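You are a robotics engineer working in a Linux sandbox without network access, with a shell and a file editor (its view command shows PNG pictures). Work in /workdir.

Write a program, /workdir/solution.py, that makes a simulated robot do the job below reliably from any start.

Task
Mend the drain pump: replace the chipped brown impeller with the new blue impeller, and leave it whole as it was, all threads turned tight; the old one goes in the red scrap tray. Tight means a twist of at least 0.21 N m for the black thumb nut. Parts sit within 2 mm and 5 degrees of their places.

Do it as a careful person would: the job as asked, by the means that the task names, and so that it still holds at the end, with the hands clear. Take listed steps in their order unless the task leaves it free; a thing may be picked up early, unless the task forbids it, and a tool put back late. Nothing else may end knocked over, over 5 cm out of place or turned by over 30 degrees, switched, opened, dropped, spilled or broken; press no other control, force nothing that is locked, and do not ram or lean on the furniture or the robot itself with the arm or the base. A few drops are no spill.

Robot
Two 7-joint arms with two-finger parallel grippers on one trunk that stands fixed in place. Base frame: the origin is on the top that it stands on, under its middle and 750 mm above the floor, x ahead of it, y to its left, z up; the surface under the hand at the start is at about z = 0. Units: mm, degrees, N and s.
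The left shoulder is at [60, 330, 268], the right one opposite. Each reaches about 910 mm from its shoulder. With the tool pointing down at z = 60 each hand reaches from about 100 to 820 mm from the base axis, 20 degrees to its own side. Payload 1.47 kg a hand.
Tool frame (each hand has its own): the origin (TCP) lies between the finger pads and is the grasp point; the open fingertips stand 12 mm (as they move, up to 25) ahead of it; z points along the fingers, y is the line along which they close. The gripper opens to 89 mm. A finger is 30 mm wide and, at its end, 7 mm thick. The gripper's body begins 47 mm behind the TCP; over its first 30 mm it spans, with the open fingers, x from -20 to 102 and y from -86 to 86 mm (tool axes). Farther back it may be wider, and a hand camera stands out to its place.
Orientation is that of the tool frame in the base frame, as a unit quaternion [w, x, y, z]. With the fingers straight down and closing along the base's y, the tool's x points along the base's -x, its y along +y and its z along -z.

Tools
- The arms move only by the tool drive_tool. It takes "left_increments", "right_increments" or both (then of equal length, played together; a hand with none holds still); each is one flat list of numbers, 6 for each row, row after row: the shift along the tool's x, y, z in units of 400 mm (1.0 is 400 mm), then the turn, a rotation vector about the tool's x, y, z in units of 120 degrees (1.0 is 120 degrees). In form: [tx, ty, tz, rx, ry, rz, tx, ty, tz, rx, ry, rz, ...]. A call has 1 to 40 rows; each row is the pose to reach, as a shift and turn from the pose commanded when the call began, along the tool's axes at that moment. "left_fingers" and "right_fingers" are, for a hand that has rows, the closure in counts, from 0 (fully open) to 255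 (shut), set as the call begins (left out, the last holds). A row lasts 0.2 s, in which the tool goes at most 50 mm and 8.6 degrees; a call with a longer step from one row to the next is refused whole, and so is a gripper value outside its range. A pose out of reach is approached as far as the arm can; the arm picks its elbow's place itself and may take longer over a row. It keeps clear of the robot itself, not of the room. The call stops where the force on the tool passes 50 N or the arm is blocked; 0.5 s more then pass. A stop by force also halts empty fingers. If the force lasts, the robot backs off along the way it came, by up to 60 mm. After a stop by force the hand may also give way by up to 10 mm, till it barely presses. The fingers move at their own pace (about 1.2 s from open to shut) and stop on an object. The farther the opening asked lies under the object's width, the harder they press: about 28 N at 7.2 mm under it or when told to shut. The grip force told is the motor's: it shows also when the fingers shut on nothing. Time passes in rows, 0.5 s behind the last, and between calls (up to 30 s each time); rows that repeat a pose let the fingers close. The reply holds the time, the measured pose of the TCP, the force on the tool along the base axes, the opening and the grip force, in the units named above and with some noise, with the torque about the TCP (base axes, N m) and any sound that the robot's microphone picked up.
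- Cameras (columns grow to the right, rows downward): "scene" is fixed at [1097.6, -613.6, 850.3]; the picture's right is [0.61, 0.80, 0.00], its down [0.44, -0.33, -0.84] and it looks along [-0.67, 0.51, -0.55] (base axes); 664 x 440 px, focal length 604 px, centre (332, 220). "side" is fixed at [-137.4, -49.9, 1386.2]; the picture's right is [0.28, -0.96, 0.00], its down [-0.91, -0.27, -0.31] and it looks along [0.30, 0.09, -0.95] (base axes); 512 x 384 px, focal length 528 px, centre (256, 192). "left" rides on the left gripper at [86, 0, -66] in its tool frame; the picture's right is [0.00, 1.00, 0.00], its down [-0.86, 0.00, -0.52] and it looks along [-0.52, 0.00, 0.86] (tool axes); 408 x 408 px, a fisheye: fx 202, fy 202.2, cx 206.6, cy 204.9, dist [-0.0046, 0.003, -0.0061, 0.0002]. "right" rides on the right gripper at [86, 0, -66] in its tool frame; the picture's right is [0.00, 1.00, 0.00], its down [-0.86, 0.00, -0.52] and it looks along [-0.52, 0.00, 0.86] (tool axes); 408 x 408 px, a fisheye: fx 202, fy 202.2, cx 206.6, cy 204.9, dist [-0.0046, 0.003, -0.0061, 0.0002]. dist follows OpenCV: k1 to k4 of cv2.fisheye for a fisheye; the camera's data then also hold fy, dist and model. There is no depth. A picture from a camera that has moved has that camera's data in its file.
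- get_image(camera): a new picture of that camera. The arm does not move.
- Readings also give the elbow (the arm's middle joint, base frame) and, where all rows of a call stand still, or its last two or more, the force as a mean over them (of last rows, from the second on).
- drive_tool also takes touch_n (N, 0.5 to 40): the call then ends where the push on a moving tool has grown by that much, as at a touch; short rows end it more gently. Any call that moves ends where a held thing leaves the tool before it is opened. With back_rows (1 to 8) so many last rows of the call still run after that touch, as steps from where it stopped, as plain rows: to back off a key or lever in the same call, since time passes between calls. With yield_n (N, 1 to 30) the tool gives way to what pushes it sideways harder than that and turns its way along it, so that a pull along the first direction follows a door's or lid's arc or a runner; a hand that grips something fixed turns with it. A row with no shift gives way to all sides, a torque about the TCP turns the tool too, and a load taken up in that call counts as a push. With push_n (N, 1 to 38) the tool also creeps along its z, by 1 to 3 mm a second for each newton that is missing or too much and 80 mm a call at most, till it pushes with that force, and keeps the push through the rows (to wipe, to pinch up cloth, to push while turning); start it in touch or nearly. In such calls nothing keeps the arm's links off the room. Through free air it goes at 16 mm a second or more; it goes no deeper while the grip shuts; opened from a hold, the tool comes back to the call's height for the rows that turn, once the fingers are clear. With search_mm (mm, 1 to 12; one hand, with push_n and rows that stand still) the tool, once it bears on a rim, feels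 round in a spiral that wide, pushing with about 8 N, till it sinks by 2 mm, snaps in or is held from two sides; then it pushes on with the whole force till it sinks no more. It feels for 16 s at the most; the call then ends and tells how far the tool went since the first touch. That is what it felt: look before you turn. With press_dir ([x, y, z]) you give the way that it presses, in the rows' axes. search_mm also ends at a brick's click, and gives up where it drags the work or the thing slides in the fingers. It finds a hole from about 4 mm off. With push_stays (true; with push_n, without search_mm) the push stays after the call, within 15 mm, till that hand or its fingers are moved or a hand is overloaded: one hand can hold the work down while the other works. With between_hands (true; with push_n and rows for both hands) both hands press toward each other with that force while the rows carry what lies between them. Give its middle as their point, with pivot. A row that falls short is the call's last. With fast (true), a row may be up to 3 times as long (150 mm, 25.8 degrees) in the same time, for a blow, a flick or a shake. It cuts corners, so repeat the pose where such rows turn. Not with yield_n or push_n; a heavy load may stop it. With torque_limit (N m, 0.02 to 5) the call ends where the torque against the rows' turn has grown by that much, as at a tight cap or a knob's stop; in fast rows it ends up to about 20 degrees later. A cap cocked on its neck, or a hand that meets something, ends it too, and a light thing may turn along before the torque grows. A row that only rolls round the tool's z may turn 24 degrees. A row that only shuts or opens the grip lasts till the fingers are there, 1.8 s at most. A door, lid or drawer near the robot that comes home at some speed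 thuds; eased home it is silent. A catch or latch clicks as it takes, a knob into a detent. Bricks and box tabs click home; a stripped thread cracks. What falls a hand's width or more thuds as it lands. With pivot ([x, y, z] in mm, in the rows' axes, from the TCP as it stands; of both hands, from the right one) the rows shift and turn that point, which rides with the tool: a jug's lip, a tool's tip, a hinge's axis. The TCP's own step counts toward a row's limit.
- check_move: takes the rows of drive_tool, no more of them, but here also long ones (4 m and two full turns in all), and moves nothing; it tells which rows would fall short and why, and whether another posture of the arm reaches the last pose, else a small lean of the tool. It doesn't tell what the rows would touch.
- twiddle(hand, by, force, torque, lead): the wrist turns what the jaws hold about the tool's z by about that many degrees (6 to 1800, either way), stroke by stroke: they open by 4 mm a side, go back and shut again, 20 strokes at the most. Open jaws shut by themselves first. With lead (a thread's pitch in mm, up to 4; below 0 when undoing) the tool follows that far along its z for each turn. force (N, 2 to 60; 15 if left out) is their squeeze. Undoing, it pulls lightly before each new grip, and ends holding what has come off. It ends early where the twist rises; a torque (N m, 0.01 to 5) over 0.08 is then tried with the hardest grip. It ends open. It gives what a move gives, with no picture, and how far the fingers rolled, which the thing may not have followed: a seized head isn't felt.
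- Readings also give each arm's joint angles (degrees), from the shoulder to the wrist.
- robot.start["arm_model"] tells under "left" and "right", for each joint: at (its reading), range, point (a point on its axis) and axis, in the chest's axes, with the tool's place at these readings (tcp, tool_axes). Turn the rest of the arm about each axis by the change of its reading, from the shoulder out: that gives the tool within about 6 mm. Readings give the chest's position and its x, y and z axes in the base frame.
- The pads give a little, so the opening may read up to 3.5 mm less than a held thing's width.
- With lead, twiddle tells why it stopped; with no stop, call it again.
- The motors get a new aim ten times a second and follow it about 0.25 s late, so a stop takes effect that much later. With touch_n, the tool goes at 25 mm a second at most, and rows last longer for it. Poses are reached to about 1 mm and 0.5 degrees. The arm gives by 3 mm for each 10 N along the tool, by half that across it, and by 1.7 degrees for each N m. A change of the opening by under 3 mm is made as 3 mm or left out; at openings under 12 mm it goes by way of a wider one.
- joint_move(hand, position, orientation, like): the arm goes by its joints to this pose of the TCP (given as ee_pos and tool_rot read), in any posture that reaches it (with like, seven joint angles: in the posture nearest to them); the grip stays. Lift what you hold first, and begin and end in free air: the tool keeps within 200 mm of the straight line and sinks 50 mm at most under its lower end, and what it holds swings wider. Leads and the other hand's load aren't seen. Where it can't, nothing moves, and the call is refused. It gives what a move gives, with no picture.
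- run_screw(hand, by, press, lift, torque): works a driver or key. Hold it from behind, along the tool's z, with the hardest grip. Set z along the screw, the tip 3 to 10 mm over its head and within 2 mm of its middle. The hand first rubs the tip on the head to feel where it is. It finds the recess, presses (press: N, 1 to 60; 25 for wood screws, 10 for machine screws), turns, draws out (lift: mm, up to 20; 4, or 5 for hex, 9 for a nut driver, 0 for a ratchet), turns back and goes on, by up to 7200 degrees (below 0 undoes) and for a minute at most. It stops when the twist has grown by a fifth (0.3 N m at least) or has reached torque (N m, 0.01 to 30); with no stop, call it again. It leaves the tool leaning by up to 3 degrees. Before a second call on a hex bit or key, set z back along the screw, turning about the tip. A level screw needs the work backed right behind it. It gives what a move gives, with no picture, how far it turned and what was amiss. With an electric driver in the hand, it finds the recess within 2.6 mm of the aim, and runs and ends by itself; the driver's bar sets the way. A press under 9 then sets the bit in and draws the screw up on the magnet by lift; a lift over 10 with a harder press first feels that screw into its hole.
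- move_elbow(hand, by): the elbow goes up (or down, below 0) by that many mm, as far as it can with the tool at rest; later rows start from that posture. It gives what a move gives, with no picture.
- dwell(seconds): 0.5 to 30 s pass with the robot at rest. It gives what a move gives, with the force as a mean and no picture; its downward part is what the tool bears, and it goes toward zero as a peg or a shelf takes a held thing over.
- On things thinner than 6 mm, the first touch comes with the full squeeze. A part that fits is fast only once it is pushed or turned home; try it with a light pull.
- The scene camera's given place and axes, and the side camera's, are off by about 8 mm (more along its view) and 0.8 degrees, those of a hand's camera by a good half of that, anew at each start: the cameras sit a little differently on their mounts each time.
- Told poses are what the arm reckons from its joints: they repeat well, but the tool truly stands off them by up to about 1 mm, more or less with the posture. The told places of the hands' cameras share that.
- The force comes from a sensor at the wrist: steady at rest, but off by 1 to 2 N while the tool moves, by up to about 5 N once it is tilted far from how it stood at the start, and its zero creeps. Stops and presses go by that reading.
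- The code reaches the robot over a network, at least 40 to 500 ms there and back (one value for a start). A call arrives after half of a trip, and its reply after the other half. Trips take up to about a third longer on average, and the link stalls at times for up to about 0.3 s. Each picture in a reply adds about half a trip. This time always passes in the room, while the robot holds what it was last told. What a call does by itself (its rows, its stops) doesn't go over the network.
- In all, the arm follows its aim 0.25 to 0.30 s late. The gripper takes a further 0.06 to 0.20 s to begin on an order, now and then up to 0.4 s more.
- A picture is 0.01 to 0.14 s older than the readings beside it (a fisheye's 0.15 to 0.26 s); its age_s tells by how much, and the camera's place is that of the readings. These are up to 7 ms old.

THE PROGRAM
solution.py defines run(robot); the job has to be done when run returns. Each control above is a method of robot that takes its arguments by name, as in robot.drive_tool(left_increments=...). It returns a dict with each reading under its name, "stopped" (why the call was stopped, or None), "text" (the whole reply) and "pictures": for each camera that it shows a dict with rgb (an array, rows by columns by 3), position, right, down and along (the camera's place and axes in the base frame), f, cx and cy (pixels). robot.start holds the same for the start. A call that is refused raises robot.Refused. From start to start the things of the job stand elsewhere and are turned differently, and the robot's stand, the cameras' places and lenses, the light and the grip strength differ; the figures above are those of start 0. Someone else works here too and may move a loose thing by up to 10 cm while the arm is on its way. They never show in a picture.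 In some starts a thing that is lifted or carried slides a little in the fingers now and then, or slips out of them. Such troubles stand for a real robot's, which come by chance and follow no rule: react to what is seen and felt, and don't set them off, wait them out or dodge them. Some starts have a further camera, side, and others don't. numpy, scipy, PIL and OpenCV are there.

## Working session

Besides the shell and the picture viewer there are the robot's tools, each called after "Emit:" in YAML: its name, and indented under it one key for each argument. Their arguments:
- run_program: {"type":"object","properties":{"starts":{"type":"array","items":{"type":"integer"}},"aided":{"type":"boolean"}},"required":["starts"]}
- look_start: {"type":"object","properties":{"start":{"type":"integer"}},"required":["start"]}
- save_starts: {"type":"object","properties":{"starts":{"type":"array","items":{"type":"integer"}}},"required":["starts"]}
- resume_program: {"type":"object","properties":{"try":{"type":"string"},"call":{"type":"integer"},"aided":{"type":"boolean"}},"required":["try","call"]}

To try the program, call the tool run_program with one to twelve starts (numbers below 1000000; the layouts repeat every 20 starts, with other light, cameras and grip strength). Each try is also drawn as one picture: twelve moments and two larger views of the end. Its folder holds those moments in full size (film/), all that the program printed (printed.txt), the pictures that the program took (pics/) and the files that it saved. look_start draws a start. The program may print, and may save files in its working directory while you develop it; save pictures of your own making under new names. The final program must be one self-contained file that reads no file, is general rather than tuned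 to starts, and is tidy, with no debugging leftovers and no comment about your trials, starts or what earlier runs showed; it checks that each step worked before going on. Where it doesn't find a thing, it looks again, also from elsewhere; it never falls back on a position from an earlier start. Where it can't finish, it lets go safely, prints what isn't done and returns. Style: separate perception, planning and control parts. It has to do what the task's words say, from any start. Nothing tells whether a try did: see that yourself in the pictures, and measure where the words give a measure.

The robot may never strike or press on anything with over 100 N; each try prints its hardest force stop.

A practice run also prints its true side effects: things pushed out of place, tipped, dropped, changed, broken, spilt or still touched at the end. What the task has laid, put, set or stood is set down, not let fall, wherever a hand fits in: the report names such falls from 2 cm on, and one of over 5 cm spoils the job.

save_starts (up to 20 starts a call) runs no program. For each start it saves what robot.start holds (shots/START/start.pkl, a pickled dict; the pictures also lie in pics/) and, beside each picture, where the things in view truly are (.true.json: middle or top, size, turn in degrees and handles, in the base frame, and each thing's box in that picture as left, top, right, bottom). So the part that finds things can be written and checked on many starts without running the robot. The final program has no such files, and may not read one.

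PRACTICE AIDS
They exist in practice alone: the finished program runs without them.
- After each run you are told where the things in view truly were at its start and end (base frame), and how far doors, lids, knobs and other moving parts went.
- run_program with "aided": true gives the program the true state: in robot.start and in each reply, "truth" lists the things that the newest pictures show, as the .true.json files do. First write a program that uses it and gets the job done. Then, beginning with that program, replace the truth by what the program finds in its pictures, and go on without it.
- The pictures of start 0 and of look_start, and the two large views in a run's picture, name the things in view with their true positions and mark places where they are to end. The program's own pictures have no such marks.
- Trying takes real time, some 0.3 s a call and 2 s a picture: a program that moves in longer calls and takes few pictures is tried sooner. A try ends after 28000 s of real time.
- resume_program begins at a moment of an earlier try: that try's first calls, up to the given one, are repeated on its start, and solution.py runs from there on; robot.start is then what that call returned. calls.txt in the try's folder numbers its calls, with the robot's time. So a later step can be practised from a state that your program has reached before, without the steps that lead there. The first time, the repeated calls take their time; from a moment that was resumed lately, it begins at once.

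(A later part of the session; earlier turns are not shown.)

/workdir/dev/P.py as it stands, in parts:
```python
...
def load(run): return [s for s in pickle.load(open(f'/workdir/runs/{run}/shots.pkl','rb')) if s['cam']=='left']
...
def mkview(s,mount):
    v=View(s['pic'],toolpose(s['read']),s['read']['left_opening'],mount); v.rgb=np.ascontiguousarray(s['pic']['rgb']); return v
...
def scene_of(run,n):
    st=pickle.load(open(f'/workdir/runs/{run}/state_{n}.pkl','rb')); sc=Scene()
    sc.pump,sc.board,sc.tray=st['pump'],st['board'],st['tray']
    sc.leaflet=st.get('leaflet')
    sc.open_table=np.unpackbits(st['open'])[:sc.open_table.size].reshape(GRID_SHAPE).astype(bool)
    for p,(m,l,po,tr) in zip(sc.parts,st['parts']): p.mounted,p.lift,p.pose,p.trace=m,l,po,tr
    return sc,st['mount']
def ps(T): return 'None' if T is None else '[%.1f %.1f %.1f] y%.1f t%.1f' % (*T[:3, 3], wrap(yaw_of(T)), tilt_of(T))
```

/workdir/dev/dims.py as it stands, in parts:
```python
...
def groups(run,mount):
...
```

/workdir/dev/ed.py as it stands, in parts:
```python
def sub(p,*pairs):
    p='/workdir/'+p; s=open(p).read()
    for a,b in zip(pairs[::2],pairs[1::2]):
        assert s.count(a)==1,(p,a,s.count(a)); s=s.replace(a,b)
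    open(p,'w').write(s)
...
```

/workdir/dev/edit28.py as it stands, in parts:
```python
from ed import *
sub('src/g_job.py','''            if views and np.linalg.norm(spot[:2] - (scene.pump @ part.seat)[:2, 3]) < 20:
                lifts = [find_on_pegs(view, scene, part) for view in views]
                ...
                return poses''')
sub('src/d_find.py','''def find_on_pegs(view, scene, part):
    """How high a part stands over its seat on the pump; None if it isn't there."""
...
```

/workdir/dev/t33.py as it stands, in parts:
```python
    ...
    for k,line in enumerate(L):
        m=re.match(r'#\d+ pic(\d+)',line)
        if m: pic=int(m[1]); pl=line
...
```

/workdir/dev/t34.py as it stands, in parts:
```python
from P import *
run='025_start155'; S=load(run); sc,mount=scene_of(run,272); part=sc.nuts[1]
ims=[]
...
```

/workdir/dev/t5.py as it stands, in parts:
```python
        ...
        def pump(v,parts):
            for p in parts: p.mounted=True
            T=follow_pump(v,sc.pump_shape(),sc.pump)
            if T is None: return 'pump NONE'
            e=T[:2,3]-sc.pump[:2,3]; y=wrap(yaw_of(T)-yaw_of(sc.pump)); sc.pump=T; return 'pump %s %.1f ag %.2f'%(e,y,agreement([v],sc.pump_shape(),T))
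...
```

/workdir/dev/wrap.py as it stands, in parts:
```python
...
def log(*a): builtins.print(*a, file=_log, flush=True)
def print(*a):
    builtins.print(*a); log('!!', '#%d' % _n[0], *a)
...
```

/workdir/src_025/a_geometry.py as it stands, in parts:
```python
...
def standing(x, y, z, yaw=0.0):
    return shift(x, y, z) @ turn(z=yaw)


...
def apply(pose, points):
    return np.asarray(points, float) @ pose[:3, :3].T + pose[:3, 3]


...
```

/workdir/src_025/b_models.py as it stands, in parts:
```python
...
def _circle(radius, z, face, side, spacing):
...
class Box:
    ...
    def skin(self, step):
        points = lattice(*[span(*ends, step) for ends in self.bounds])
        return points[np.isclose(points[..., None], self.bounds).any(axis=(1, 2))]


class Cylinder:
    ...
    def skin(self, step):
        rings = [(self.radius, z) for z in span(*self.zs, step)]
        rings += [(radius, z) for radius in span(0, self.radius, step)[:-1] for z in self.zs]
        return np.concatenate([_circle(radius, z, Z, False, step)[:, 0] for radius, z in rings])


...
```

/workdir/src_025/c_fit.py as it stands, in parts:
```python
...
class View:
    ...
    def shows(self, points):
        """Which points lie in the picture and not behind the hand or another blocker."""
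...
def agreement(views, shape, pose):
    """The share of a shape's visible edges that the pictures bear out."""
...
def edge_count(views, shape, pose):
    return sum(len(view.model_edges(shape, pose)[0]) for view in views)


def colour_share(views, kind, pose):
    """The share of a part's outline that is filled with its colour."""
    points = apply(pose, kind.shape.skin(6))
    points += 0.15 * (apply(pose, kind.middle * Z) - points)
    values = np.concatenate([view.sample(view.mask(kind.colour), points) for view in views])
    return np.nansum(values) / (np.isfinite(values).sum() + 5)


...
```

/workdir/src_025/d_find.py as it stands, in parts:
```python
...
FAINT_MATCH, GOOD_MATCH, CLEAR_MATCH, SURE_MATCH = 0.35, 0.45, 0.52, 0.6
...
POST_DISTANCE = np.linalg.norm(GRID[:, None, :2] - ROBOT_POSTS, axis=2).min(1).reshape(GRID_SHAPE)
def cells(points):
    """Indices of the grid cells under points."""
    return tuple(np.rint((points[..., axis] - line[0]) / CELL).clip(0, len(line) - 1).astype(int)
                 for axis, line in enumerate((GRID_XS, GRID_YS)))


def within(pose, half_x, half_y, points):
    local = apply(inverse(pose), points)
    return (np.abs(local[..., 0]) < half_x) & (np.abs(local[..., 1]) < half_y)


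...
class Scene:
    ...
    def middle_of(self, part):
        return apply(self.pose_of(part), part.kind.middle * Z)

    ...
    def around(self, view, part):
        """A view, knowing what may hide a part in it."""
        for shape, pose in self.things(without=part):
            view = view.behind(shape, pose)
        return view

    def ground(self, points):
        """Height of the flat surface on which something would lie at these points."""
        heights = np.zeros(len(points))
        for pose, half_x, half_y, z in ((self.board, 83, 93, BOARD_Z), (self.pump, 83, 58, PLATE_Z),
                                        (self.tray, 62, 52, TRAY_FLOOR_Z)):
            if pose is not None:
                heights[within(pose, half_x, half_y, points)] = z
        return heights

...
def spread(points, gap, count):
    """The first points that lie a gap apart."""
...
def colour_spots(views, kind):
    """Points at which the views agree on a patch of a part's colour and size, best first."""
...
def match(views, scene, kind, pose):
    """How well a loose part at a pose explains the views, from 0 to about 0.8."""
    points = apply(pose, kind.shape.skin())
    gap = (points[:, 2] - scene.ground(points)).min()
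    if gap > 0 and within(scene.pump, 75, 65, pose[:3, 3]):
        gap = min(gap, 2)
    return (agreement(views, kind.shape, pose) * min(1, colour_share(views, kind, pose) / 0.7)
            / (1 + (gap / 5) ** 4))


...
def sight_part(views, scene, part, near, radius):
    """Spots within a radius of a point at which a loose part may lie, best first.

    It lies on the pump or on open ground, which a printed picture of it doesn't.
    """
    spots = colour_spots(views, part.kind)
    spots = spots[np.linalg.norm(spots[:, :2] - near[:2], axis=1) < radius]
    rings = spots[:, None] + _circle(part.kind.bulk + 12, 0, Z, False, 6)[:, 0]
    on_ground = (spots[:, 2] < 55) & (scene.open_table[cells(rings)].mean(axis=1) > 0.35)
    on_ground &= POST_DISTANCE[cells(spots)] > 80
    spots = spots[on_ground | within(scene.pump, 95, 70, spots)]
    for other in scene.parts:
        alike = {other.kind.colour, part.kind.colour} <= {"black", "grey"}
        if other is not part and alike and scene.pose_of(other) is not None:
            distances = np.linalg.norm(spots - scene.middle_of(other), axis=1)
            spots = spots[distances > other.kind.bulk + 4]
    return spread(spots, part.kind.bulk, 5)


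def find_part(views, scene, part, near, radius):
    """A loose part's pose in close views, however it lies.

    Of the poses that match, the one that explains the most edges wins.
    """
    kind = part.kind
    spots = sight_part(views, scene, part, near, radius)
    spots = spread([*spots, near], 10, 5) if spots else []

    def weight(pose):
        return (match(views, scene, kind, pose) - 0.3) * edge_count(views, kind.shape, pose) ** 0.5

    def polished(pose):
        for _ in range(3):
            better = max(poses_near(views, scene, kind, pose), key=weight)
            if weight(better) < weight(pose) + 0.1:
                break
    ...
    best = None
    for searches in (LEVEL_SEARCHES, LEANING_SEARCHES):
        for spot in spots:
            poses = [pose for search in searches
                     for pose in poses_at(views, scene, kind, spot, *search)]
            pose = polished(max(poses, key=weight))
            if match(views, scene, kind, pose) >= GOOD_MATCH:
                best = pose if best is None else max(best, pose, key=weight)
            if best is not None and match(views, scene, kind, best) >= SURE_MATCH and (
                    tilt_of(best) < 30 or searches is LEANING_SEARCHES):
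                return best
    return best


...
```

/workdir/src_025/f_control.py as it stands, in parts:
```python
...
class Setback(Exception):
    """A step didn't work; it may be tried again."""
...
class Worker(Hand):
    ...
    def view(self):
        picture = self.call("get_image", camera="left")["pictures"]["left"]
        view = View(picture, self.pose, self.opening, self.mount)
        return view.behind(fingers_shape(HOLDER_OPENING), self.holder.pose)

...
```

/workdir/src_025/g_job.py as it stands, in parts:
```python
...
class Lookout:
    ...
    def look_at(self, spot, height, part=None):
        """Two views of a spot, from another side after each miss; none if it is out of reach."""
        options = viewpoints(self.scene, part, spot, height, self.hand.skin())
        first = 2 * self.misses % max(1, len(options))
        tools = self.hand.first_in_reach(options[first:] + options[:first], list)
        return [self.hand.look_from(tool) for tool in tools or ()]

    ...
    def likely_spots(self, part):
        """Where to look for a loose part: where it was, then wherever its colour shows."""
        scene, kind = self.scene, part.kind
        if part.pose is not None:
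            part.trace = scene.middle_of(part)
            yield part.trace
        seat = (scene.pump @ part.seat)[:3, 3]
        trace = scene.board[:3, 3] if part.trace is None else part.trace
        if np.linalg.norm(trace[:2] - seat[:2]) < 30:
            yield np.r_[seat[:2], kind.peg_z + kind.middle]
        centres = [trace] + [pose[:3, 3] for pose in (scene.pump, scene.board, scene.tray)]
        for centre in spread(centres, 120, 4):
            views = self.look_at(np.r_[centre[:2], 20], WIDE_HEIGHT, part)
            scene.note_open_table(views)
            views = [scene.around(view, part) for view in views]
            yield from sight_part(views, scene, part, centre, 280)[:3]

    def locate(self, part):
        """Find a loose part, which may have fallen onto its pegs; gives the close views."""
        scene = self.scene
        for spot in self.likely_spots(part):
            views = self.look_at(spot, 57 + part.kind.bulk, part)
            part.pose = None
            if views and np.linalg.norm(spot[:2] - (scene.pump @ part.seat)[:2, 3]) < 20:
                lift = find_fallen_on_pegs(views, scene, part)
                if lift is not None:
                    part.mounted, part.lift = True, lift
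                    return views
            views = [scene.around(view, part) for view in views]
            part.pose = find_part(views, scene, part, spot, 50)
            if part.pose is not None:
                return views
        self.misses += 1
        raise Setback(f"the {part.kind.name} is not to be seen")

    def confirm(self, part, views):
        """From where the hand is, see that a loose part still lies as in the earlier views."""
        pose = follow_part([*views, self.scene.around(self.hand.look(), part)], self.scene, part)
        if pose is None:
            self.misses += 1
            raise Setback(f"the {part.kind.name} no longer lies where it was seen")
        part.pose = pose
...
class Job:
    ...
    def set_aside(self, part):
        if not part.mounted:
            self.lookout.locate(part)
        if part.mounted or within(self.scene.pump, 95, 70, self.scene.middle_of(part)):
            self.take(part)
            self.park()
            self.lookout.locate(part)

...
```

View /workdir/v/m.png

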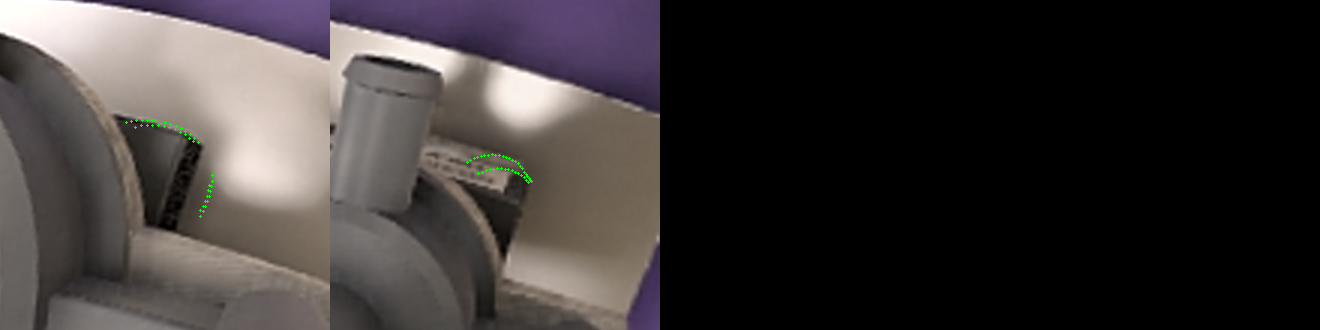

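```bash
cd /workdir/dev; cat > t35.py <<'E'
from P import *
import re
run='025_start155'; S=load(run); sc,mount=scene_of(run,272); part=sc.nuts[1]
def shown(V,kind,p):
    pts=apply(p,kind.shape.skin(6)); return [round(float(v.shows(pts).mean()),2) for v in V]
on=False
for line in open(f'/workdir/runs/{run}/log.txt'):
    m=re.match(r'#\d+ pic(\d+)',line)
    if m: pic=int(m[1])
    m=re.match(r'  \* find_pump \[(\S+) (\S+) (\S+)\] y(\S+)',line)
    if m: sc.pump=standing(*map(float,m.groups()))
    m=re.match(r'  \* find_part thumb nut\[(\S+) (\S+) (\S+)\]',line)
    if m and pic>60:
        V=[sc.around(mkview(S[k],mount),part) for k in (pic-1,pic)]; part.pose=None
        p=find_part(V,sc,part,np.array(list(map(float,m.groups()))),50)
        print(pic,ps(p),*(() if p is None else (round(match(V,sc,part.kind,p),2),shown(V,part.kind,p),edge_count(V,part.kind.shape,p))))
E
timeout 500 python3 t35.py; sed -n '/^class Shape/,/^def /p' ../src/b_models.py | head -75
```

```text
63 [288.9 -104.9 28.5] y113.6 t122.7 0.48 [0.34, 0.65] 212
67 [252.2 -119.6 24.6] y135.2 t75.4 0.65 [0.17, 0.25] 144
71 [288.1 -89.6 29.3] y-71.2 t117.4 0.47 [0.17, 0.01] 63
75 [294.0 -118.7 94.7] y124.5 t74.7 0.49 [0.67, 0.72] 131
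79 [278.7 -105.5 89.2] y-46.1 t116.7 0.57 [0.44, 0.29] 85
83 [296.8 -81.8 10.5] y157.6 t37.5 0.65 [0.07, 0.06] 121
87 [252.2 -120.2 72.6] y80.8 t83.0 0.57 [0.27, 0.2] 130
91 [292.2 -88.5 65.8] y-80.2 t69.8 0.63 [0.15, 0.18] 101
95 [295.6 -89.4 73.8] y-116.0 t109.9 0.55 [0.27, 0.25] 223
class Shape:
    """A set of solids, each with its pose in the shape's frame."""

    def __init__(self, *solids):
        self.solids = [s if isinstance(s, tuple) else (s, np.eye(4)) for s in solids]

    def plus(self, other, pose):
        return Shape(*self.solids, *[(solid, pose @ at) for solid, at in other.solids])

    @cache
    def skin(self, step=2.5):
        """Points all over the solids' faces."""
        return np.concatenate([apply(at, solid.skin(step)) for solid, at in self.solids])

    def hides(self, eye, points, slack=0.8):
        """Which points lie behind a solid, or inside one, as seen from the eye."""
        distance = np.linalg.norm(points - eye, axis=1)
        rays = (points - eye) / distance[:, None]
        hidden = np.zeros(len(points), bool)
        for solid, at in self.solids:
            near, far = solid.crossing(apply(inverse(at), eye), rays @ at[:3, :3])
            hidden |= (near < distance - slack) & (far > near + 0.3) & (far > 0)
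        return hidden

    def visible_edges(self, eye):
        """Points and tangents of the edges that show clearly from the eye."""
        parts = []
        for solid, at in self.solids:
            edges = solid.edges(apply(inverse(at), eye)) @ at[:3, :3].T
            edges[:, 0] += at[:3, 3]
            parts.append(edges)
        edges = np.concatenate(parts)
        facing = np.einsum("nij,nj->ni", edges[:, 2:], unit(eye - edges[:, 0]))
        outline = (facing.max(axis=1) > 0) & (facing.min(axis=1) <= 0)
        crease = facing.min(axis=1) > 0.3
        edges = edges[outline | crease]
        edges = edges[~self.hides(eye, edges[:, 0])]
        return edges[:, 0], edges[:, 1]


DECK_Z, SHAFT_Z, SLEEVE_Z, STUD_Z = 72.0, 88.0, 106.0, 118.0
STUD_XS = (52.0, -58.0)
PLATE_Z, BOARD_Z, TRAY_FLOOR_Z = 8.0, 8.0, 4.0
IMPELLER_HEIGHT = 19.0

PUMP = Shape(
    Box((-84.7, 84.7), (-59.7, 59.7), (0, PLATE_Z), spacing=5),
    Box((-38, 38), (-27, 58), (14, 46), edges=False),
    Box((-39, 39), (19, 55), (10, 53), edges=False),
    Box((-69.5, -30), (-11.75, 11.75), (66, 71.9), spacing=3),
    Box((30, 63.6), (-11.75, 11.75), (66, 71.9), spacing=3),
    Cylinder(36.7, (66, DECK_Z)),
    Mark.circle(28.5, DECK_Z + 0.4),
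    Mark.circle(31.8, DECK_Z + 0.4),
    Box((-3.2, 3.2), (-3.2, 3.2), (DECK_Z, SHAFT_Z), edges=False),
    *[(Cylinder(2.5, (DECK_Z, STUD_Z)), shift(x)) for x in STUD_XS])

COVER = Shape(
    Cylinder(35.8, (0, 5)),
    Cylinder(31, (5, 23)),
    Cylinder(28, (23, 25.9), edges=False),
    Mark.circle(28, 26),
    Cylinder(13.6, (26, 52.3), hole=10.75),
    (Cylinder(9.9, (28, 56.7)), shift(z=13.5) @ turn(x=90)),
    Box((-58, 52), (-3, 3), (0, 24), edges=False),
    *[(Cylinder(8.9, (0, 34.1), hole=2.85), shift(x)) for x in STUD_XS])

NUT = Shape(
    Cylinder(7, (0, 7), hole=3, spacing=1.2),
    Cylinder(13.8, (7, 16), bevelled=True, spacing=1.2),
    Mark.circle(13, 6.2, -Z, 1.2),
    Mark.circle(13, 17, Z, 1.2),
    Mark.circle(3, 17, Z, 1.2))

IMPELLER = Shape(
```

```bash
cd /workdir/dev; cat > edit29.py <<'E'
from ed import *
sub('src/d_find.py','''    def ground(self, points):
''','''    def at_pump(self, points):
        return within(self.pump, 95, 70, points)

    def ground(self, points):
''','''    """How well a loose part at a pose explains the views, from 0 to about 0.8."""
''','''    """How well a loose part at a pose explains the views, from 0 to about 0.8.

    A pose counts for less if it is mostly hidden, or if nothing would bear the part there.
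    """
''','''    return (agreement(views, kind.shape, pose) * min(1, colour_share(views, kind, pose) / 0.7)
            / (1 + (gap / 5) ** 4))
''','''    shown = max(view.shows(apply(pose, kind.shape.skin(6))).mean() for view in views)
    return (agreement(views, kind.shape, pose) * min(1, colour_share(views, kind, pose) / 0.7)
            * min(1, shown / 0.6) / (1 + (gap / 5) ** 4))


def certainty(views, scene, kind, pose):
    """The match, less an allowance at the pump, whose own bits can resemble a part."""
    return match(views, scene, kind, pose) - 0.15 * scene.at_pump(apply(pose, kind.middle * Z))
''','''    """Spots within a radius of a point at which a loose part may lie, best first.

    It lies on the pump or on open ground, which a printed picture of it doesn't.
    """
    spots = colour_spots(views, part.kind)
    spots = spots[np.linalg.norm(spots[:, :2] - near[:2], axis=1) < radius]
    rings = spots[:, None] + _circle(part.kind.bulk + 12, 0, Z, False, 6)[:, 0]
    on_ground = (spots[:, 2] < 55) & (scene.open_table[cells(rings)].mean(axis=1) > 0.35)
    on_ground &= POST_DISTANCE[cells(spots)] > 80
    spots = spots[on_ground | within(scene.pump, 95, 70, spots)]
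''','''    """Spots within a radius of a point at which a loose part may lie, best first.

    It lies on open ground, which a printed picture of it doesn't, or else at the pump.
    """
    spots = colour_spots(views, part.kind)
    spots = spots[np.linalg.norm(spots[:, :2] - near[:2], axis=1) < radius]
''','''    return spread(spots, part.kind.bulk, 5)
''','''    rings = spots[:, None] + _circle(part.kind.bulk + 12, 0, Z, False, 6)[:, 0]
    on_ground = (spots[:, 2] < 55) & (scene.open_table[cells(rings)].mean(axis=1) > 0.35)
    on_ground &= (POST_DISTANCE[cells(spots)] > 80) & ~scene.at_pump(spots)
    return [spot for chosen in (on_ground, scene.at_pump(spots))
            for spot in spread(spots[chosen], part.kind.bulk, 3)]
''','''    spots = spread([*spots, near], 10, 5) if spots else []
''','''    spots = spread([*spots, near], 10, 7) if spots else []
''','''            if best is not None and match(views, scene, kind, best) >= SURE_MATCH and (
''','''            if best is not None and match(views, scene, kind, best) >= SURE_MATCH and (
''')
sub('src/g_job.py','''            yield from sight_part(views, scene, part, centre, 280)[:3]
''','''            yield from sight_part(views, scene, part, centre, 280)
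''','''        """Find a loose part, which may have fallen onto its pegs; gives the close views."""
        scene = self.scene
        for spot in self.likely_spots(part):
            views = self.look_at(spot, 57 + part.kind.bulk, part)
''','''        """Find a loose part, which may have fallen onto its pegs; gives the close views.

        A doubtful sighting stands only if the part shows no better elsewhere.
        """
        scene, visited, sightings = self.scene, [], []
        for spot in self.likely_spots(part):
            if any(np.linalg.norm(spot - other) < 15 for other in visited):
                continue
            visited.append(spot)
            views = self.look_at(spot, 57 + part.kind.bulk, part)
''','''            part.pose = find_part(views, scene, part, spot, 50)
            if part.pose is not None:
                return views
        self.misses += 1
        raise Setback(f"the {part.kind.name} is not to be seen")
''','''            pose = find_part(views, scene, part, spot, 50)
            if pose is not None:
                sightings.append((certainty(views, scene, part.kind, pose), pose, views))
                if sightings[-1][0] >= GOOD_MATCH:
                    break
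        else:
            self.misses += 1
        if not sightings:
            raise Setback(f"the {part.kind.name} is not to be seen")
        _, part.pose, views = max(sightings, key=lambda sighting: sighting[0])
        return views
''','''within(self.scene.pump, 95, 70, self.scene.middle_of(part))''','''self.scene.at_pump(self.scene.middle_of(part))''')
E
python3 edit29.py; cd ..; ./build.sh; python3 dev/names.py; cd dev; timeout 400 python3 t35.py; cat > t36.py <<'E'
from P import *
run='025_start155'; S=load(run); sc,mount=scene_of(run,272); part=sc.nuts[1]; part.pose=None
V=[sc.around(mkview(S[k],mount),part) for k in (60,61)]
print(np.round(sight_part(V,sc,part,np.array([319,112,20.]),280)))
E
python3 t36.py
```

```text
2237 solution.py
undefined {}
unused []
unknown attrs []
long []
63 [288.8 -104.9 28.1] y113.9 t122.7 0.47 [0.35, 0.66] 214
67 [286.5 -109.0 87.4] y133.1 t97.1 0.47 [0.67, 0.69] 198
71 None
75 [294.0 -118.7 94.7] y124.5 t74.7 0.49 [0.67, 0.72] 131
79 [288.2 -120.2 80.2] y126.6 t99.2 0.48 [0.6, 0.58] 143
83 [291.0 -115.7 79.1] y136.9 t52.9 0.45 [0.59, 0.53] 154
87 [232.8 -107.6 102.1] y-138.4 t86.8 0.54 [0.0, 0.92] 82
91 [285.0 -113.4 87.7] y130.3 t80.3 0.47 [0.7, 0.67] 244
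95 [278.2 -137.2 100.2] y8.1 t100.0 0.46 [0.99, 0.99] 268
[[308.  20.  22.]
 [289. -71.  14.]
 [308. -91.  10.]
 [269. -60.  34.]]
```

```bash
cd /workdir; ls; wc -l solution.py src/*.py; python3 dev/names.py; cat dev/t30.py
```

```text
__pycache__
build.sh
dev
pics
runs
shots
solution.py
solution_023_final.py
src
src_014
src_015
src_017
src_018
src_019
src_019pre
src_020
src_023
src_025
start0
tab.py
v
  2237 solution.py
   107 src/a_geometry.py
   293 src/b_models.py
   281 src/c_fit.py
   396 src/d_find.py
   367 src/e_plan.py
   348 src/f_control.py
   445 src/g_job.py
  4474 total
undefined {}
unused []
unknown attrs []
long []
# replay every find_part / follow_part of stored runs with the present code
from P import *
import re
from multiprocessing import Pool
def one(d):
    run=os.path.basename(d); out=[]
    try: S=load(run)
    except Exception as e: return out
    sts=sorted(int(re.findall(r'state_(\d+)',f)[0]) for f in glob.glob(d+'/state_*.pkl'))
    pic=0; st=0; last=None
    for line in open(d+'/log.txt'):
        m=re.match(r'#\d+ pic(\d+)',line)
        if m: pic=int(m[1])
        m=re.match(r'== .* #(\d+)',line)
        if m: st=int(m[1]); step=line
        m=re.match(r'  \* (find|follow)_part (thumb nut|brown impeller)(.*)',line)
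        if not m or pic>80: continue
        sc,mount=scene_of(run,st)
        part=sc.old if m[2]!='thumb nut' else sc.nuts['second' in step]
        part.mounted=False
        if m[1]=='find':
            V=[sc.around(mkview(S[i],mount),part) for i in (pic-1,pic)]
            T=[t for t in th(S[pic],'nut' if part is not sc.old else 'brown')]
            g=re.match(r'\[(\S+) (\S+) (\S+)\]',m[3])
            if not g: continue
            near=np.array(list(map(float,g.groups())))+part.kind.middle*Z
            p=find_part(V,sc,part,near,50); last=(V,p)
            out.append((run,pic,'find',m[2],m[3][:40],ps(p),None if p is None else round(float(np.linalg.norm(p[:3,3]+part.kind.middle*Z-near)),1)))
        elif last and last[1] is not None:
            part.pose=last[1]
            p=follow_part(last[0]+[sc.around(mkview(S[pic],mount),part)],sc,part)
            out.append((run,pic,'follow',m[2],m[3][:40],ps(p),None if p is None else 0))
    return out
with Pool(2) as P_: R=sum(P_.map(one,sorted(glob.glob('/workdir/runs/02[02]_*'))),[])
print(len(R))
for r in R:
    if r[-1] is None or r[-1]>0.7 or r[4].startswith('None'): print(r)
```

```bash
cd /workdir; cat src/d_find.py
```

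```text
# =============================================================================
# Perception: finding the things, and what is known about the scene
# =============================================================================

FAINT_MATCH, GOOD_MATCH, CLEAR_MATCH, SURE_MATCH = 0.35, 0.45, 0.52, 0.6
# A search is a tilt of a part's axis, a step in its turn and how many poses are kept.
LEVEL_SEARCHES = [(0, 5, 3), (180, 10, 2)]
LEANING_SEARCHES = [(tilt, 20, 3) for tilt in span(12, 168, 22.5)]
CELL = 3.0
GRID_XS, GRID_YS = np.arange(-150, 750, CELL), np.arange(-660, 660, CELL)
GRID, GRID_SHAPE = lattice(GRID_XS, GRID_YS, (0,)), (len(GRID_XS), len(GRID_YS))
ROBOT_POSTS = np.array([(60, 330), (60, -330), (0, 0)])
POST_DISTANCE = np.linalg.norm(GRID[:, None, :2] - ROBOT_POSTS, axis=2).min(1).reshape(GRID_SHAPE)


def cells(points):
    """Indices of the grid cells under points."""
    return tuple(np.rint((points[..., axis] - line[0]) / CELL).clip(0, len(line) - 1).astype(int)
                 for axis, line in enumerate((GRID_XS, GRID_YS)))


def within(pose, half_x, half_y, points):
    local = apply(inverse(pose), points)
    return (np.abs(local[..., 0]) < half_x) & (np.abs(local[..., 1]) < half_y)


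@dataclass(eq=False)
class Part:
    kind: Kind
    seat: np.ndarray            # its place in the pump's frame
    mounted: bool = True
    lift: float = 0.0           # how high it stands over that place while it is mounted
    pose: np.ndarray = None     # how it lies while it is loose, if that is known
    trace: np.ndarray = None    # the point near which it is to be looked for otherwise

    @property
    def place(self):
        return shift(z=self.lift) @ self.seat


class Scene:
    def __init__(self):
        self.pump = self.board = self.tray = self.leaflet = None
        self.nuts = [Part(THUMB_NUT, shift(x, 0, SLEEVE_Z)) for x in STUD_XS]
        self.cover = Part(PUMP_COVER, shift(z=DECK_Z))
        self.old = Part(OLD_IMPELLER, shift(z=DECK_Z))
        self.new = Part(NEW_IMPELLER, shift(z=DECK_Z), mounted=False)
        self.parts = [*self.nuts, self.cover, self.old, self.new]
        self.open_table, self.no_parking = np.zeros((2, *GRID_SHAPE), bool)

    def pump_shape(self, without=None):
        shape = PUMP
        for part in self.parts:
            shut_in = self.cover.mounted and part.kind.shape is IMPELLER
            if part.mounted and part is not without and not shut_in:
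                shape = shape.plus(part.kind.shape, part.place)
        return shape

    def pose_of(self, part):
        return self.pump @ part.place if part.mounted and self.pump is not None else part.pose

    def middle_of(self, part):
        return apply(self.pose_of(part), part.kind.middle * Z)

    def things(self, without=None):
        """Shapes and poses of all that is known to stand on the table."""
        things = [(PUMP, self.pump), (BOARD, self.board), (TRAY, self.tray),
                  (ROUND_LEAFLET, self.leaflet)]
        things += [(part.kind.shape, self.pose_of(part))
                   for part in self.parts if part is not without]
        return [(shape, pose) for shape, pose in things if pose is not None]

    def around(self, view, part):
        """A view, knowing what may hide a part in it."""
        for shape, pose in self.things(without=part):
            view = view.behind(shape, pose)
        return view

    def at_pump(self, points):
        return within(self.pump, 95, 70, points)

    def ground(self, points):
        """Height of the flat surface on which something would lie at these points."""
        heights = np.zeros(len(points))
        for pose, half_x, half_y, z in ((self.board, 83, 93, BOARD_Z), (self.pump, 83, 58, PLATE_Z),
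                                        (self.tray, 62, 52, TRAY_FLOOR_Z)):
            if pose is not None:
                heights[within(pose, half_x, half_y, points)] = z
        return heights

    def known_heights(self, without=None):
        heights = self.ground(GRID).reshape(GRID_SHAPE)
        for shape, pose in self.things(without):
            points = apply(pose, shape.skin())
            np.maximum.at(heights, cells(points), points[:, 2])
        return ndimage.grey_closing(heights, 2)

    def note_open_table(self, views):
        """Mark where the table is bare, or bears nothing but things of the job."""
        self.open_table |= ndimage.binary_dilation(self.known_heights() > 0, iterations=4)
        for view in views:
            steep = unit(view.eye - GRID)[:, 2] > 0.6
            bare = steep & (view.sample(view.mask("table"), GRID) == 1)
            self.open_table |= bare.reshape(GRID_SHAPE)

    def heights(self, without=None):
        """A map of heights to keep above. What isn't known is taken to rise steeply."""
        known = self.known_heights(without)
        patches, _ = ndimage.label(~ndimage.binary_opening(~self.open_table, iterations=3))
        unknown = ~np.isin(patches, patches[known > 0]) | (patches == 0)
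        heights = np.minimum(2.0 * CELL * ndimage.distance_transform_edt(unknown), 270)
        heights[POST_DISTANCE < 65] = 270
        return np.maximum(heights, known)


def patch_centres(view, colour):
    """Pixels in the middle of patches of a colour, and the angles out to their rims."""
    sizes = view.patch_sizes(colour)
    rows, columns = np.nonzero((sizes == ndimage.maximum_filter(sizes, 7)) & (sizes > 0.008))
    return np.c_[columns, rows], sizes[rows, columns]


def spread(points, gap, count):
    """The first points that lie a gap apart."""
    chosen = []
    for point in points:
        if len(chosen) < count and all(np.linalg.norm(point - other) > gap for other in chosen):
            chosen.append(point)
    return chosen


def best_of(scored, least=GOOD_MATCH):
    """The pose with the best score, if that is good enough."""
    score, pose = max(scored, key=lambda pair: pair[0], default=(0, None))
    return pose if score >= least else None


def stands_free(view, pose):
    """Whether the table is mostly bare round a place, as it is round the pump."""
    ring = apply(pose, _circle(125, 0, Z, False, 12)[:, 0])
    bare = view.sample(view.mask("table"), ring)
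    return np.nansum(bare) > 0.5 * max(np.isfinite(bare).sum(), len(ring) / 2)


def find_pump(views, shape, yaws):
    """Look for the pump around each large colourless patch that stands free on the table."""
    scored = []
    for view in views:
        pixels, sizes = patch_centres(view, "metal")
        spots = view.at_height(pixels, 30)
        distances = np.linalg.norm(spots - view.eye, axis=1)
        spots = [spots[i] * (1, 1, 0) for i in np.argsort(-sizes)
                 if distances[i] < 600 and sizes[i] * distances[i] > 15]
        for spot in spread([spot for spot in spots if stands_free(view, shift(*spot))], 40, 3):
            guesses = [standing(*spot, yaw) for yaw in yaws]
            for guess in best_slides([view], shape, guesses, disc_lattice(45, 2.5), 4):
                pose = fit([view], shape, guess, (5, 5, 6, 0, 0, 4))
                scored.append((agreement([view], shape, pose) * stands_free(view, pose),
                               shift(z=-pose[2, 3]) @ pose))
    return best_of(scored, CLEAR_MATCH)


def follow_pump(view, shape, pose):
    """The pump's pose in a view, if it still stands about where it did."""
    guesses = [pose @ turn(z=yaw) for yaw in (0, -2, 2, -4, 4)]
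    guesses = [pose] + best_slides([view], shape, guesses, disc_lattice(12, 1), 1)
    poses = [fit([view], shape, guess, (3, 3, 0, 0, 0, 2), (3, 2, 2)) for guess in guesses]
    return best_of((agreement([view], shape, pose), pose) for pose in poses)


def find_rectangle(views, shape, colour, least, slack=0):
    """Find the board or the tray as a patch of its colour and about its size.

    It may seem to stand higher or lower than the table by `slack`.
    """
    size, offsets = np.ptp(shape.skin(), axis=0), disc_lattice(16, 2, span(-slack, slack, 6))
    scored = []
    for view in views:
        mask = ndimage.binary_opening(view.mask(colour)).astype(np.uint8)
        for contour in cv2.findContours(mask, cv2.RETR_EXTERNAL, cv2.CHAIN_APPROX_NONE)[0]:
            outline = view.at_height(contour[:, 0], 0.7 * size[2])[:, :2].astype(np.float32)
            middle, sides, yaw = cv2.minAreaRect(outline)
            if np.abs(np.sort(sides) / np.sort(size[:2]) - 1).max() > 0.3:
                continue
            guesses = [standing(*middle, 0, yaw + quarter + change)
                       for quarter in (0, 90) for change in (-6, -3, 0, 3, 6)]
            for guess in best_slides([view], shape, guesses, offsets, 3):
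                pose = fit([view], shape, guess, (5, 5, slack, 0, 0, 3))
                scored.append((agreement([view], shape, pose), shift(z=-pose[2, 3]) @ pose))
    return best_of(scored, least)


def find_leaflet(views):
    """Find the leaning leaflet by its foot: a long white edge that faces the robot."""
    seen = np.array([view.sample(view.mask("metal"), GRID) for view in views])
    white = (np.nansum(seen, axis=0) / (np.isfinite(seen).sum(axis=0) + 0.1)).reshape(GRID_SHAPE)
    feet = lattice(span(250, 700, 9), span(-450, 450, 9), (0,))
    scored = []
    for yaw in span(-30, 30, 3):
        on, off = (white[cells(feet[:, None] + apply(turn(z=yaw), strip))].sum(axis=1)
                   for strip in (lattice((12,), span(-200, 200, 16), (0,)),
                                 lattice((-12,), span(-200, 200, 16), (0,))))
        scored.append(((on - off).max(), standing(*feet[(on - off).argmax()], yaw)))
    guesses = [guess for _, guess in sorted(scored, key=lambda pair: -pair[0])[:5]]
    poses = [fit(views, LEAFLET, guess, (10, 10, 0, 0, 0, 4), (8, 6, 4, 3, 2))
             for guess in best_slides(views, LEAFLET, guesses, disc_lattice(24, 2), 3)]
    return best_of([(agreement(views, LEAFLET, pose), pose) for pose in poses], SURE_MATCH)


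def colour_spots(views, kind):
    """Points at which the views agree on a patch of a part's colour and size, best first."""
    heights = np.arange(10.0, 140, 4)
    maps = [view.patch_sizes(kind.colour) for view in views]
    spots, merits = [np.empty((0, 3))], [np.empty(0)]
    for view in views:
        pixels, sizes = patch_centres(view, kind.colour)
        points = view.at_height(pixels[:, None], heights[None]).reshape(-1, 3)
        radii = np.array([other.sample(sizes, points) * np.linalg.norm(points - other.eye, axis=1)
                          for other, sizes in zip(views, maps)])
        misfit = np.abs(np.log(np.maximum(radii, 1) / kind.bulk))
        shown = np.isfinite(radii)
        merit = np.where(shown, 1 - misfit, 0).sum(axis=0) / np.sqrt(shown.sum(axis=0) + 0.1)
        merit = merit - 0.003 * np.abs(points[:, 2] - kind.middle - 4)
        best = merit.reshape(-1, len(heights)).argmax(1) + np.arange(len(pixels)) * len(heights)
        spots.append(points[best])
        merits.append(merit[best])
    spots, merits = np.concatenate(spots), np.concatenate(merits)
    order = np.argsort(-merits)
    return spots[order[merits[order] > 0.25]]


def attitudes(kind, tilt, step):
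    return [turn(z=heading) @ turn(y=tilt) @ turn(z=spin)
            for heading in span(0, 360, step / max(np.sin(np.radians(tilt)), 1e-3))[:-1]
            for spin in np.arange(0, kind.period or 1, step)]


def match(views, scene, kind, pose):
    """How well a loose part at a pose explains the views, from 0 to about 0.8.

    A pose counts for less if it is mostly hidden, or if nothing would bear the part there.
    """
    points = apply(pose, kind.shape.skin())
    gap = (points[:, 2] - scene.ground(points)).min()
    if gap > 0 and within(scene.pump, 75, 65, pose[:3, 3]):
        gap = min(gap, 2)
    shown = max(view.shows(apply(pose, kind.shape.skin(6))).mean() for view in views)
    return (agreement(views, kind.shape, pose) * min(1, colour_share(views, kind, pose) / 0.7)
            * min(1, shown / 0.6) / (1 + (gap / 5) ** 4))


def certainty(views, scene, kind, pose):
    """The match, less an allowance at the pump, whose own bits can resemble a part."""
    return match(views, scene, kind, pose) - 0.15 * scene.at_pump(apply(pose, kind.middle * Z))


def refit(views, scene, kind, pose):
    """Refine a loose part's pose; one that is nearly upright may stand flat on the ground."""
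    middle = shift(z=kind.middle)
    shape = Shape().plus(kind.shape, inverse(middle))
    pose = fit(views, shape, pose @ middle, (4, 4, 2, 10, 10, 10), (5, 4, 3, 2, 2))
    pose = pose @ inverse(middle)
    ground = scene.ground(apply(pose, kind.shape.skin(6))).max()
    if tilt_of(pose) < 20 and abs(pose[2, 3] - ground) < 5:
        flat = standing(*(pose @ middle)[:2, 3], ground, yaw_of(pose))
        flat = fit(views, kind.shape, flat, (3, 3, 0, 0, 0, 5), (3, 2, 2))
        if agreement(views, kind.shape, flat) > 0.8 * agreement(views, kind.shape, pose):
            return flat
    return pose


def poses_near(views, scene, kind, pose):
    """Refits of a pose after the likeliest of the turns that a fit alone doesn't find."""
    middle = shift(z=kind.middle)
    spun = [pose @ turn(z=spin) for spin in np.arange(0, kind.period or 1, 4)]
    tipped = [nudged(pose @ middle, np.r_[0, 0, 0, tip]) @ inverse(middle)
              for tip in disc_lattice(10, 5)]
    offsets = disc_lattice(4, 1, (-4, -2, 0, 2, 4))
    return [refit(views, scene, kind, guess) for guesses in (spun, tipped)
            for guess in best_slides(views, kind.shape, guesses, offsets, 2)]


def poses_at(views, scene, kind, spot, tilt, step, count):
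    """The likeliest poses of a part whose bulk lies near a spot, for one tilt of its axis."""
    guesses = []
    for attitude in attitudes(kind, tilt, step):
        pose = shift(*spot) @ attitude @ shift(z=-kind.middle)
        points = apply(pose, kind.shape.skin(6))
        gap = (points[:, 2] - scene.ground(points)).min()
        guesses.append(shift(z=-gap * (gap < 30)) @ pose)
    offsets = disc_lattice(6 + 0.4 * kind.bulk, 2, (-6, -3, 0, 3, 6) if spot[2] > 50 else (0,))
    return [refit(views, scene, kind, guess)
            for guess in best_slides(views, kind.shape, guesses, offsets, count)]


def sight_part(views, scene, part, near, radius):
    """Spots within a radius of a point at which a loose part may lie, best first.

    It lies on open ground, which a printed picture of it doesn't, or else at the pump.
    """
    spots = colour_spots(views, part.kind)
    spots = spots[np.linalg.norm(spots[:, :2] - near[:2], axis=1) < radius]
    for other in scene.parts:
        alike = {other.kind.colour, part.kind.colour} <= {"black", "grey"}
        if other is not part and alike and scene.pose_of(other) is not None:
            distances = np.linalg.norm(spots - scene.middle_of(other), axis=1)
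            spots = spots[distances > other.kind.bulk + 4]
    rings = spots[:, None] + _circle(part.kind.bulk + 12, 0, Z, False, 6)[:, 0]
    on_ground = (spots[:, 2] < 55) & (scene.open_table[cells(rings)].mean(axis=1) > 0.35)
    on_ground &= (POST_DISTANCE[cells(spots)] > 80) & ~scene.at_pump(spots)
    return [spot for chosen in (on_ground, scene.at_pump(spots))
            for spot in spread(spots[chosen], part.kind.bulk, 3)]


def find_part(views, scene, part, near, radius):
    """A loose part's pose in close views, however it lies.

    Of the poses that match, the one that explains the most edges wins.
    """
    kind = part.kind
    spots = sight_part(views, scene, part, near, radius)
    spots = spread([*spots, near], 10, 7) if spots else []

    def weight(pose):
        return (match(views, scene, kind, pose) - 0.3) * edge_count(views, kind.shape, pose) ** 0.5

    def polished(pose):
        for _ in range(3):
            better = max(poses_near(views, scene, kind, pose), key=weight)
            if weight(better) < weight(pose) + 0.1:
                break
            pose = better
        return pose

    best = None
    for searches in (LEVEL_SEARCHES, LEANING_SEARCHES):
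        for spot in spots:
            poses = [pose for search in searches
                     for pose in poses_at(views, scene, kind, spot, *search)]
            pose = polished(max(poses, key=weight))
            if match(views, scene, kind, pose) >= GOOD_MATCH:
                best = pose if best is None else max(best, pose, key=weight)
            if best is not None and match(views, scene, kind, best) >= SURE_MATCH and (
                    tilt_of(best) < 30 or searches is LEANING_SEARCHES):
                return best
    return best


def follow_part(views, scene, part):
    """A loose part's refined pose, if in the last view it still lies as in the others."""
    kind = part.kind
    guess = slide(views[-1:], kind.shape, part.pose, disc_lattice(3, 1))[1]
    pose = refit(views, scene, kind, guess)
    scores = [agreement([view], kind.shape, pose) for view in views]
    return best_of([(min(*scores, match(views, scene, kind, pose)), pose)])


def find_on_pegs(view, scene, part, pump):
    """How high a part stands over its seat on the pump; None if it isn't there."""
    kind, seat = part.kind, pump @ part.seat
    view = view.behind(scene.pump_shape(without=part), pump)
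    guess = slide([view], kind.shape, seat, lattice((0,), (0,), span(0, 16, 1)))[1]
    pose = fit([view], kind.shape, guess, (0, 0, 3, 0, 0, 2), (3, 2, 2))
    score = agreement([view], kind.shape, pose) * min(1, colour_share([view], kind, pose) / 0.5)
    return pose[2, 3] - seat[2, 3] if score >= FAINT_MATCH else None


def find_fallen_on_pegs(views, scene, part):
    """How high a lost part stands over its seat, if all views show it well down on its pegs."""
    lifts = []
    for view in views:
        pump = follow_pump(view.behind(part.kind.shape, scene.pump @ part.seat),
                           scene.pump_shape(without=part), scene.pump)
        lifts.append(find_on_pegs(view, scene, part, scene.pump if pump is None else pump))
    if None in lifts or np.ptp(lifts) > 2 or part.seat[2, 3] + max(lifts) > part.kind.on_z:
        return None
    return np.mean(lifts)


def find_in_hand(view, kind, grip, may_have_slid):
    """A held part's pose in the tool frame, refined from `grip`.

    One picture can't tell the distance well. So a part that has just been taken is
    held to its known depth along the fingers, and one that may have slid down them
    is held to its place across them.
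    """
    views = [view.from_tool()]
    xs, zs, sigma = (span(-3, 3, 1), (0,), (2, 1, 0, 2, 2, 3))
    if may_have_slid:
        xs, zs, sigma = ((0,), span(-2, 14, 1), (0, 1, 3, 2, 2, 3))
    spun = [grip @ turn(z=spin) for spin in (span(-12, 12, 2) if kind.period else (0,))]
    guesses = [grip, *best_slides(views, kind.shape, spun, lattice(xs, (-1, 0, 1), zs), 3)]
    poses = [fit(views, kind.shape, guess, sigma, (5, 4, 3, 2, 2)) for guess in guesses]
    return best_of(((agreement(views, kind.shape, pose), pose) for pose in poses), FAINT_MATCH)
```

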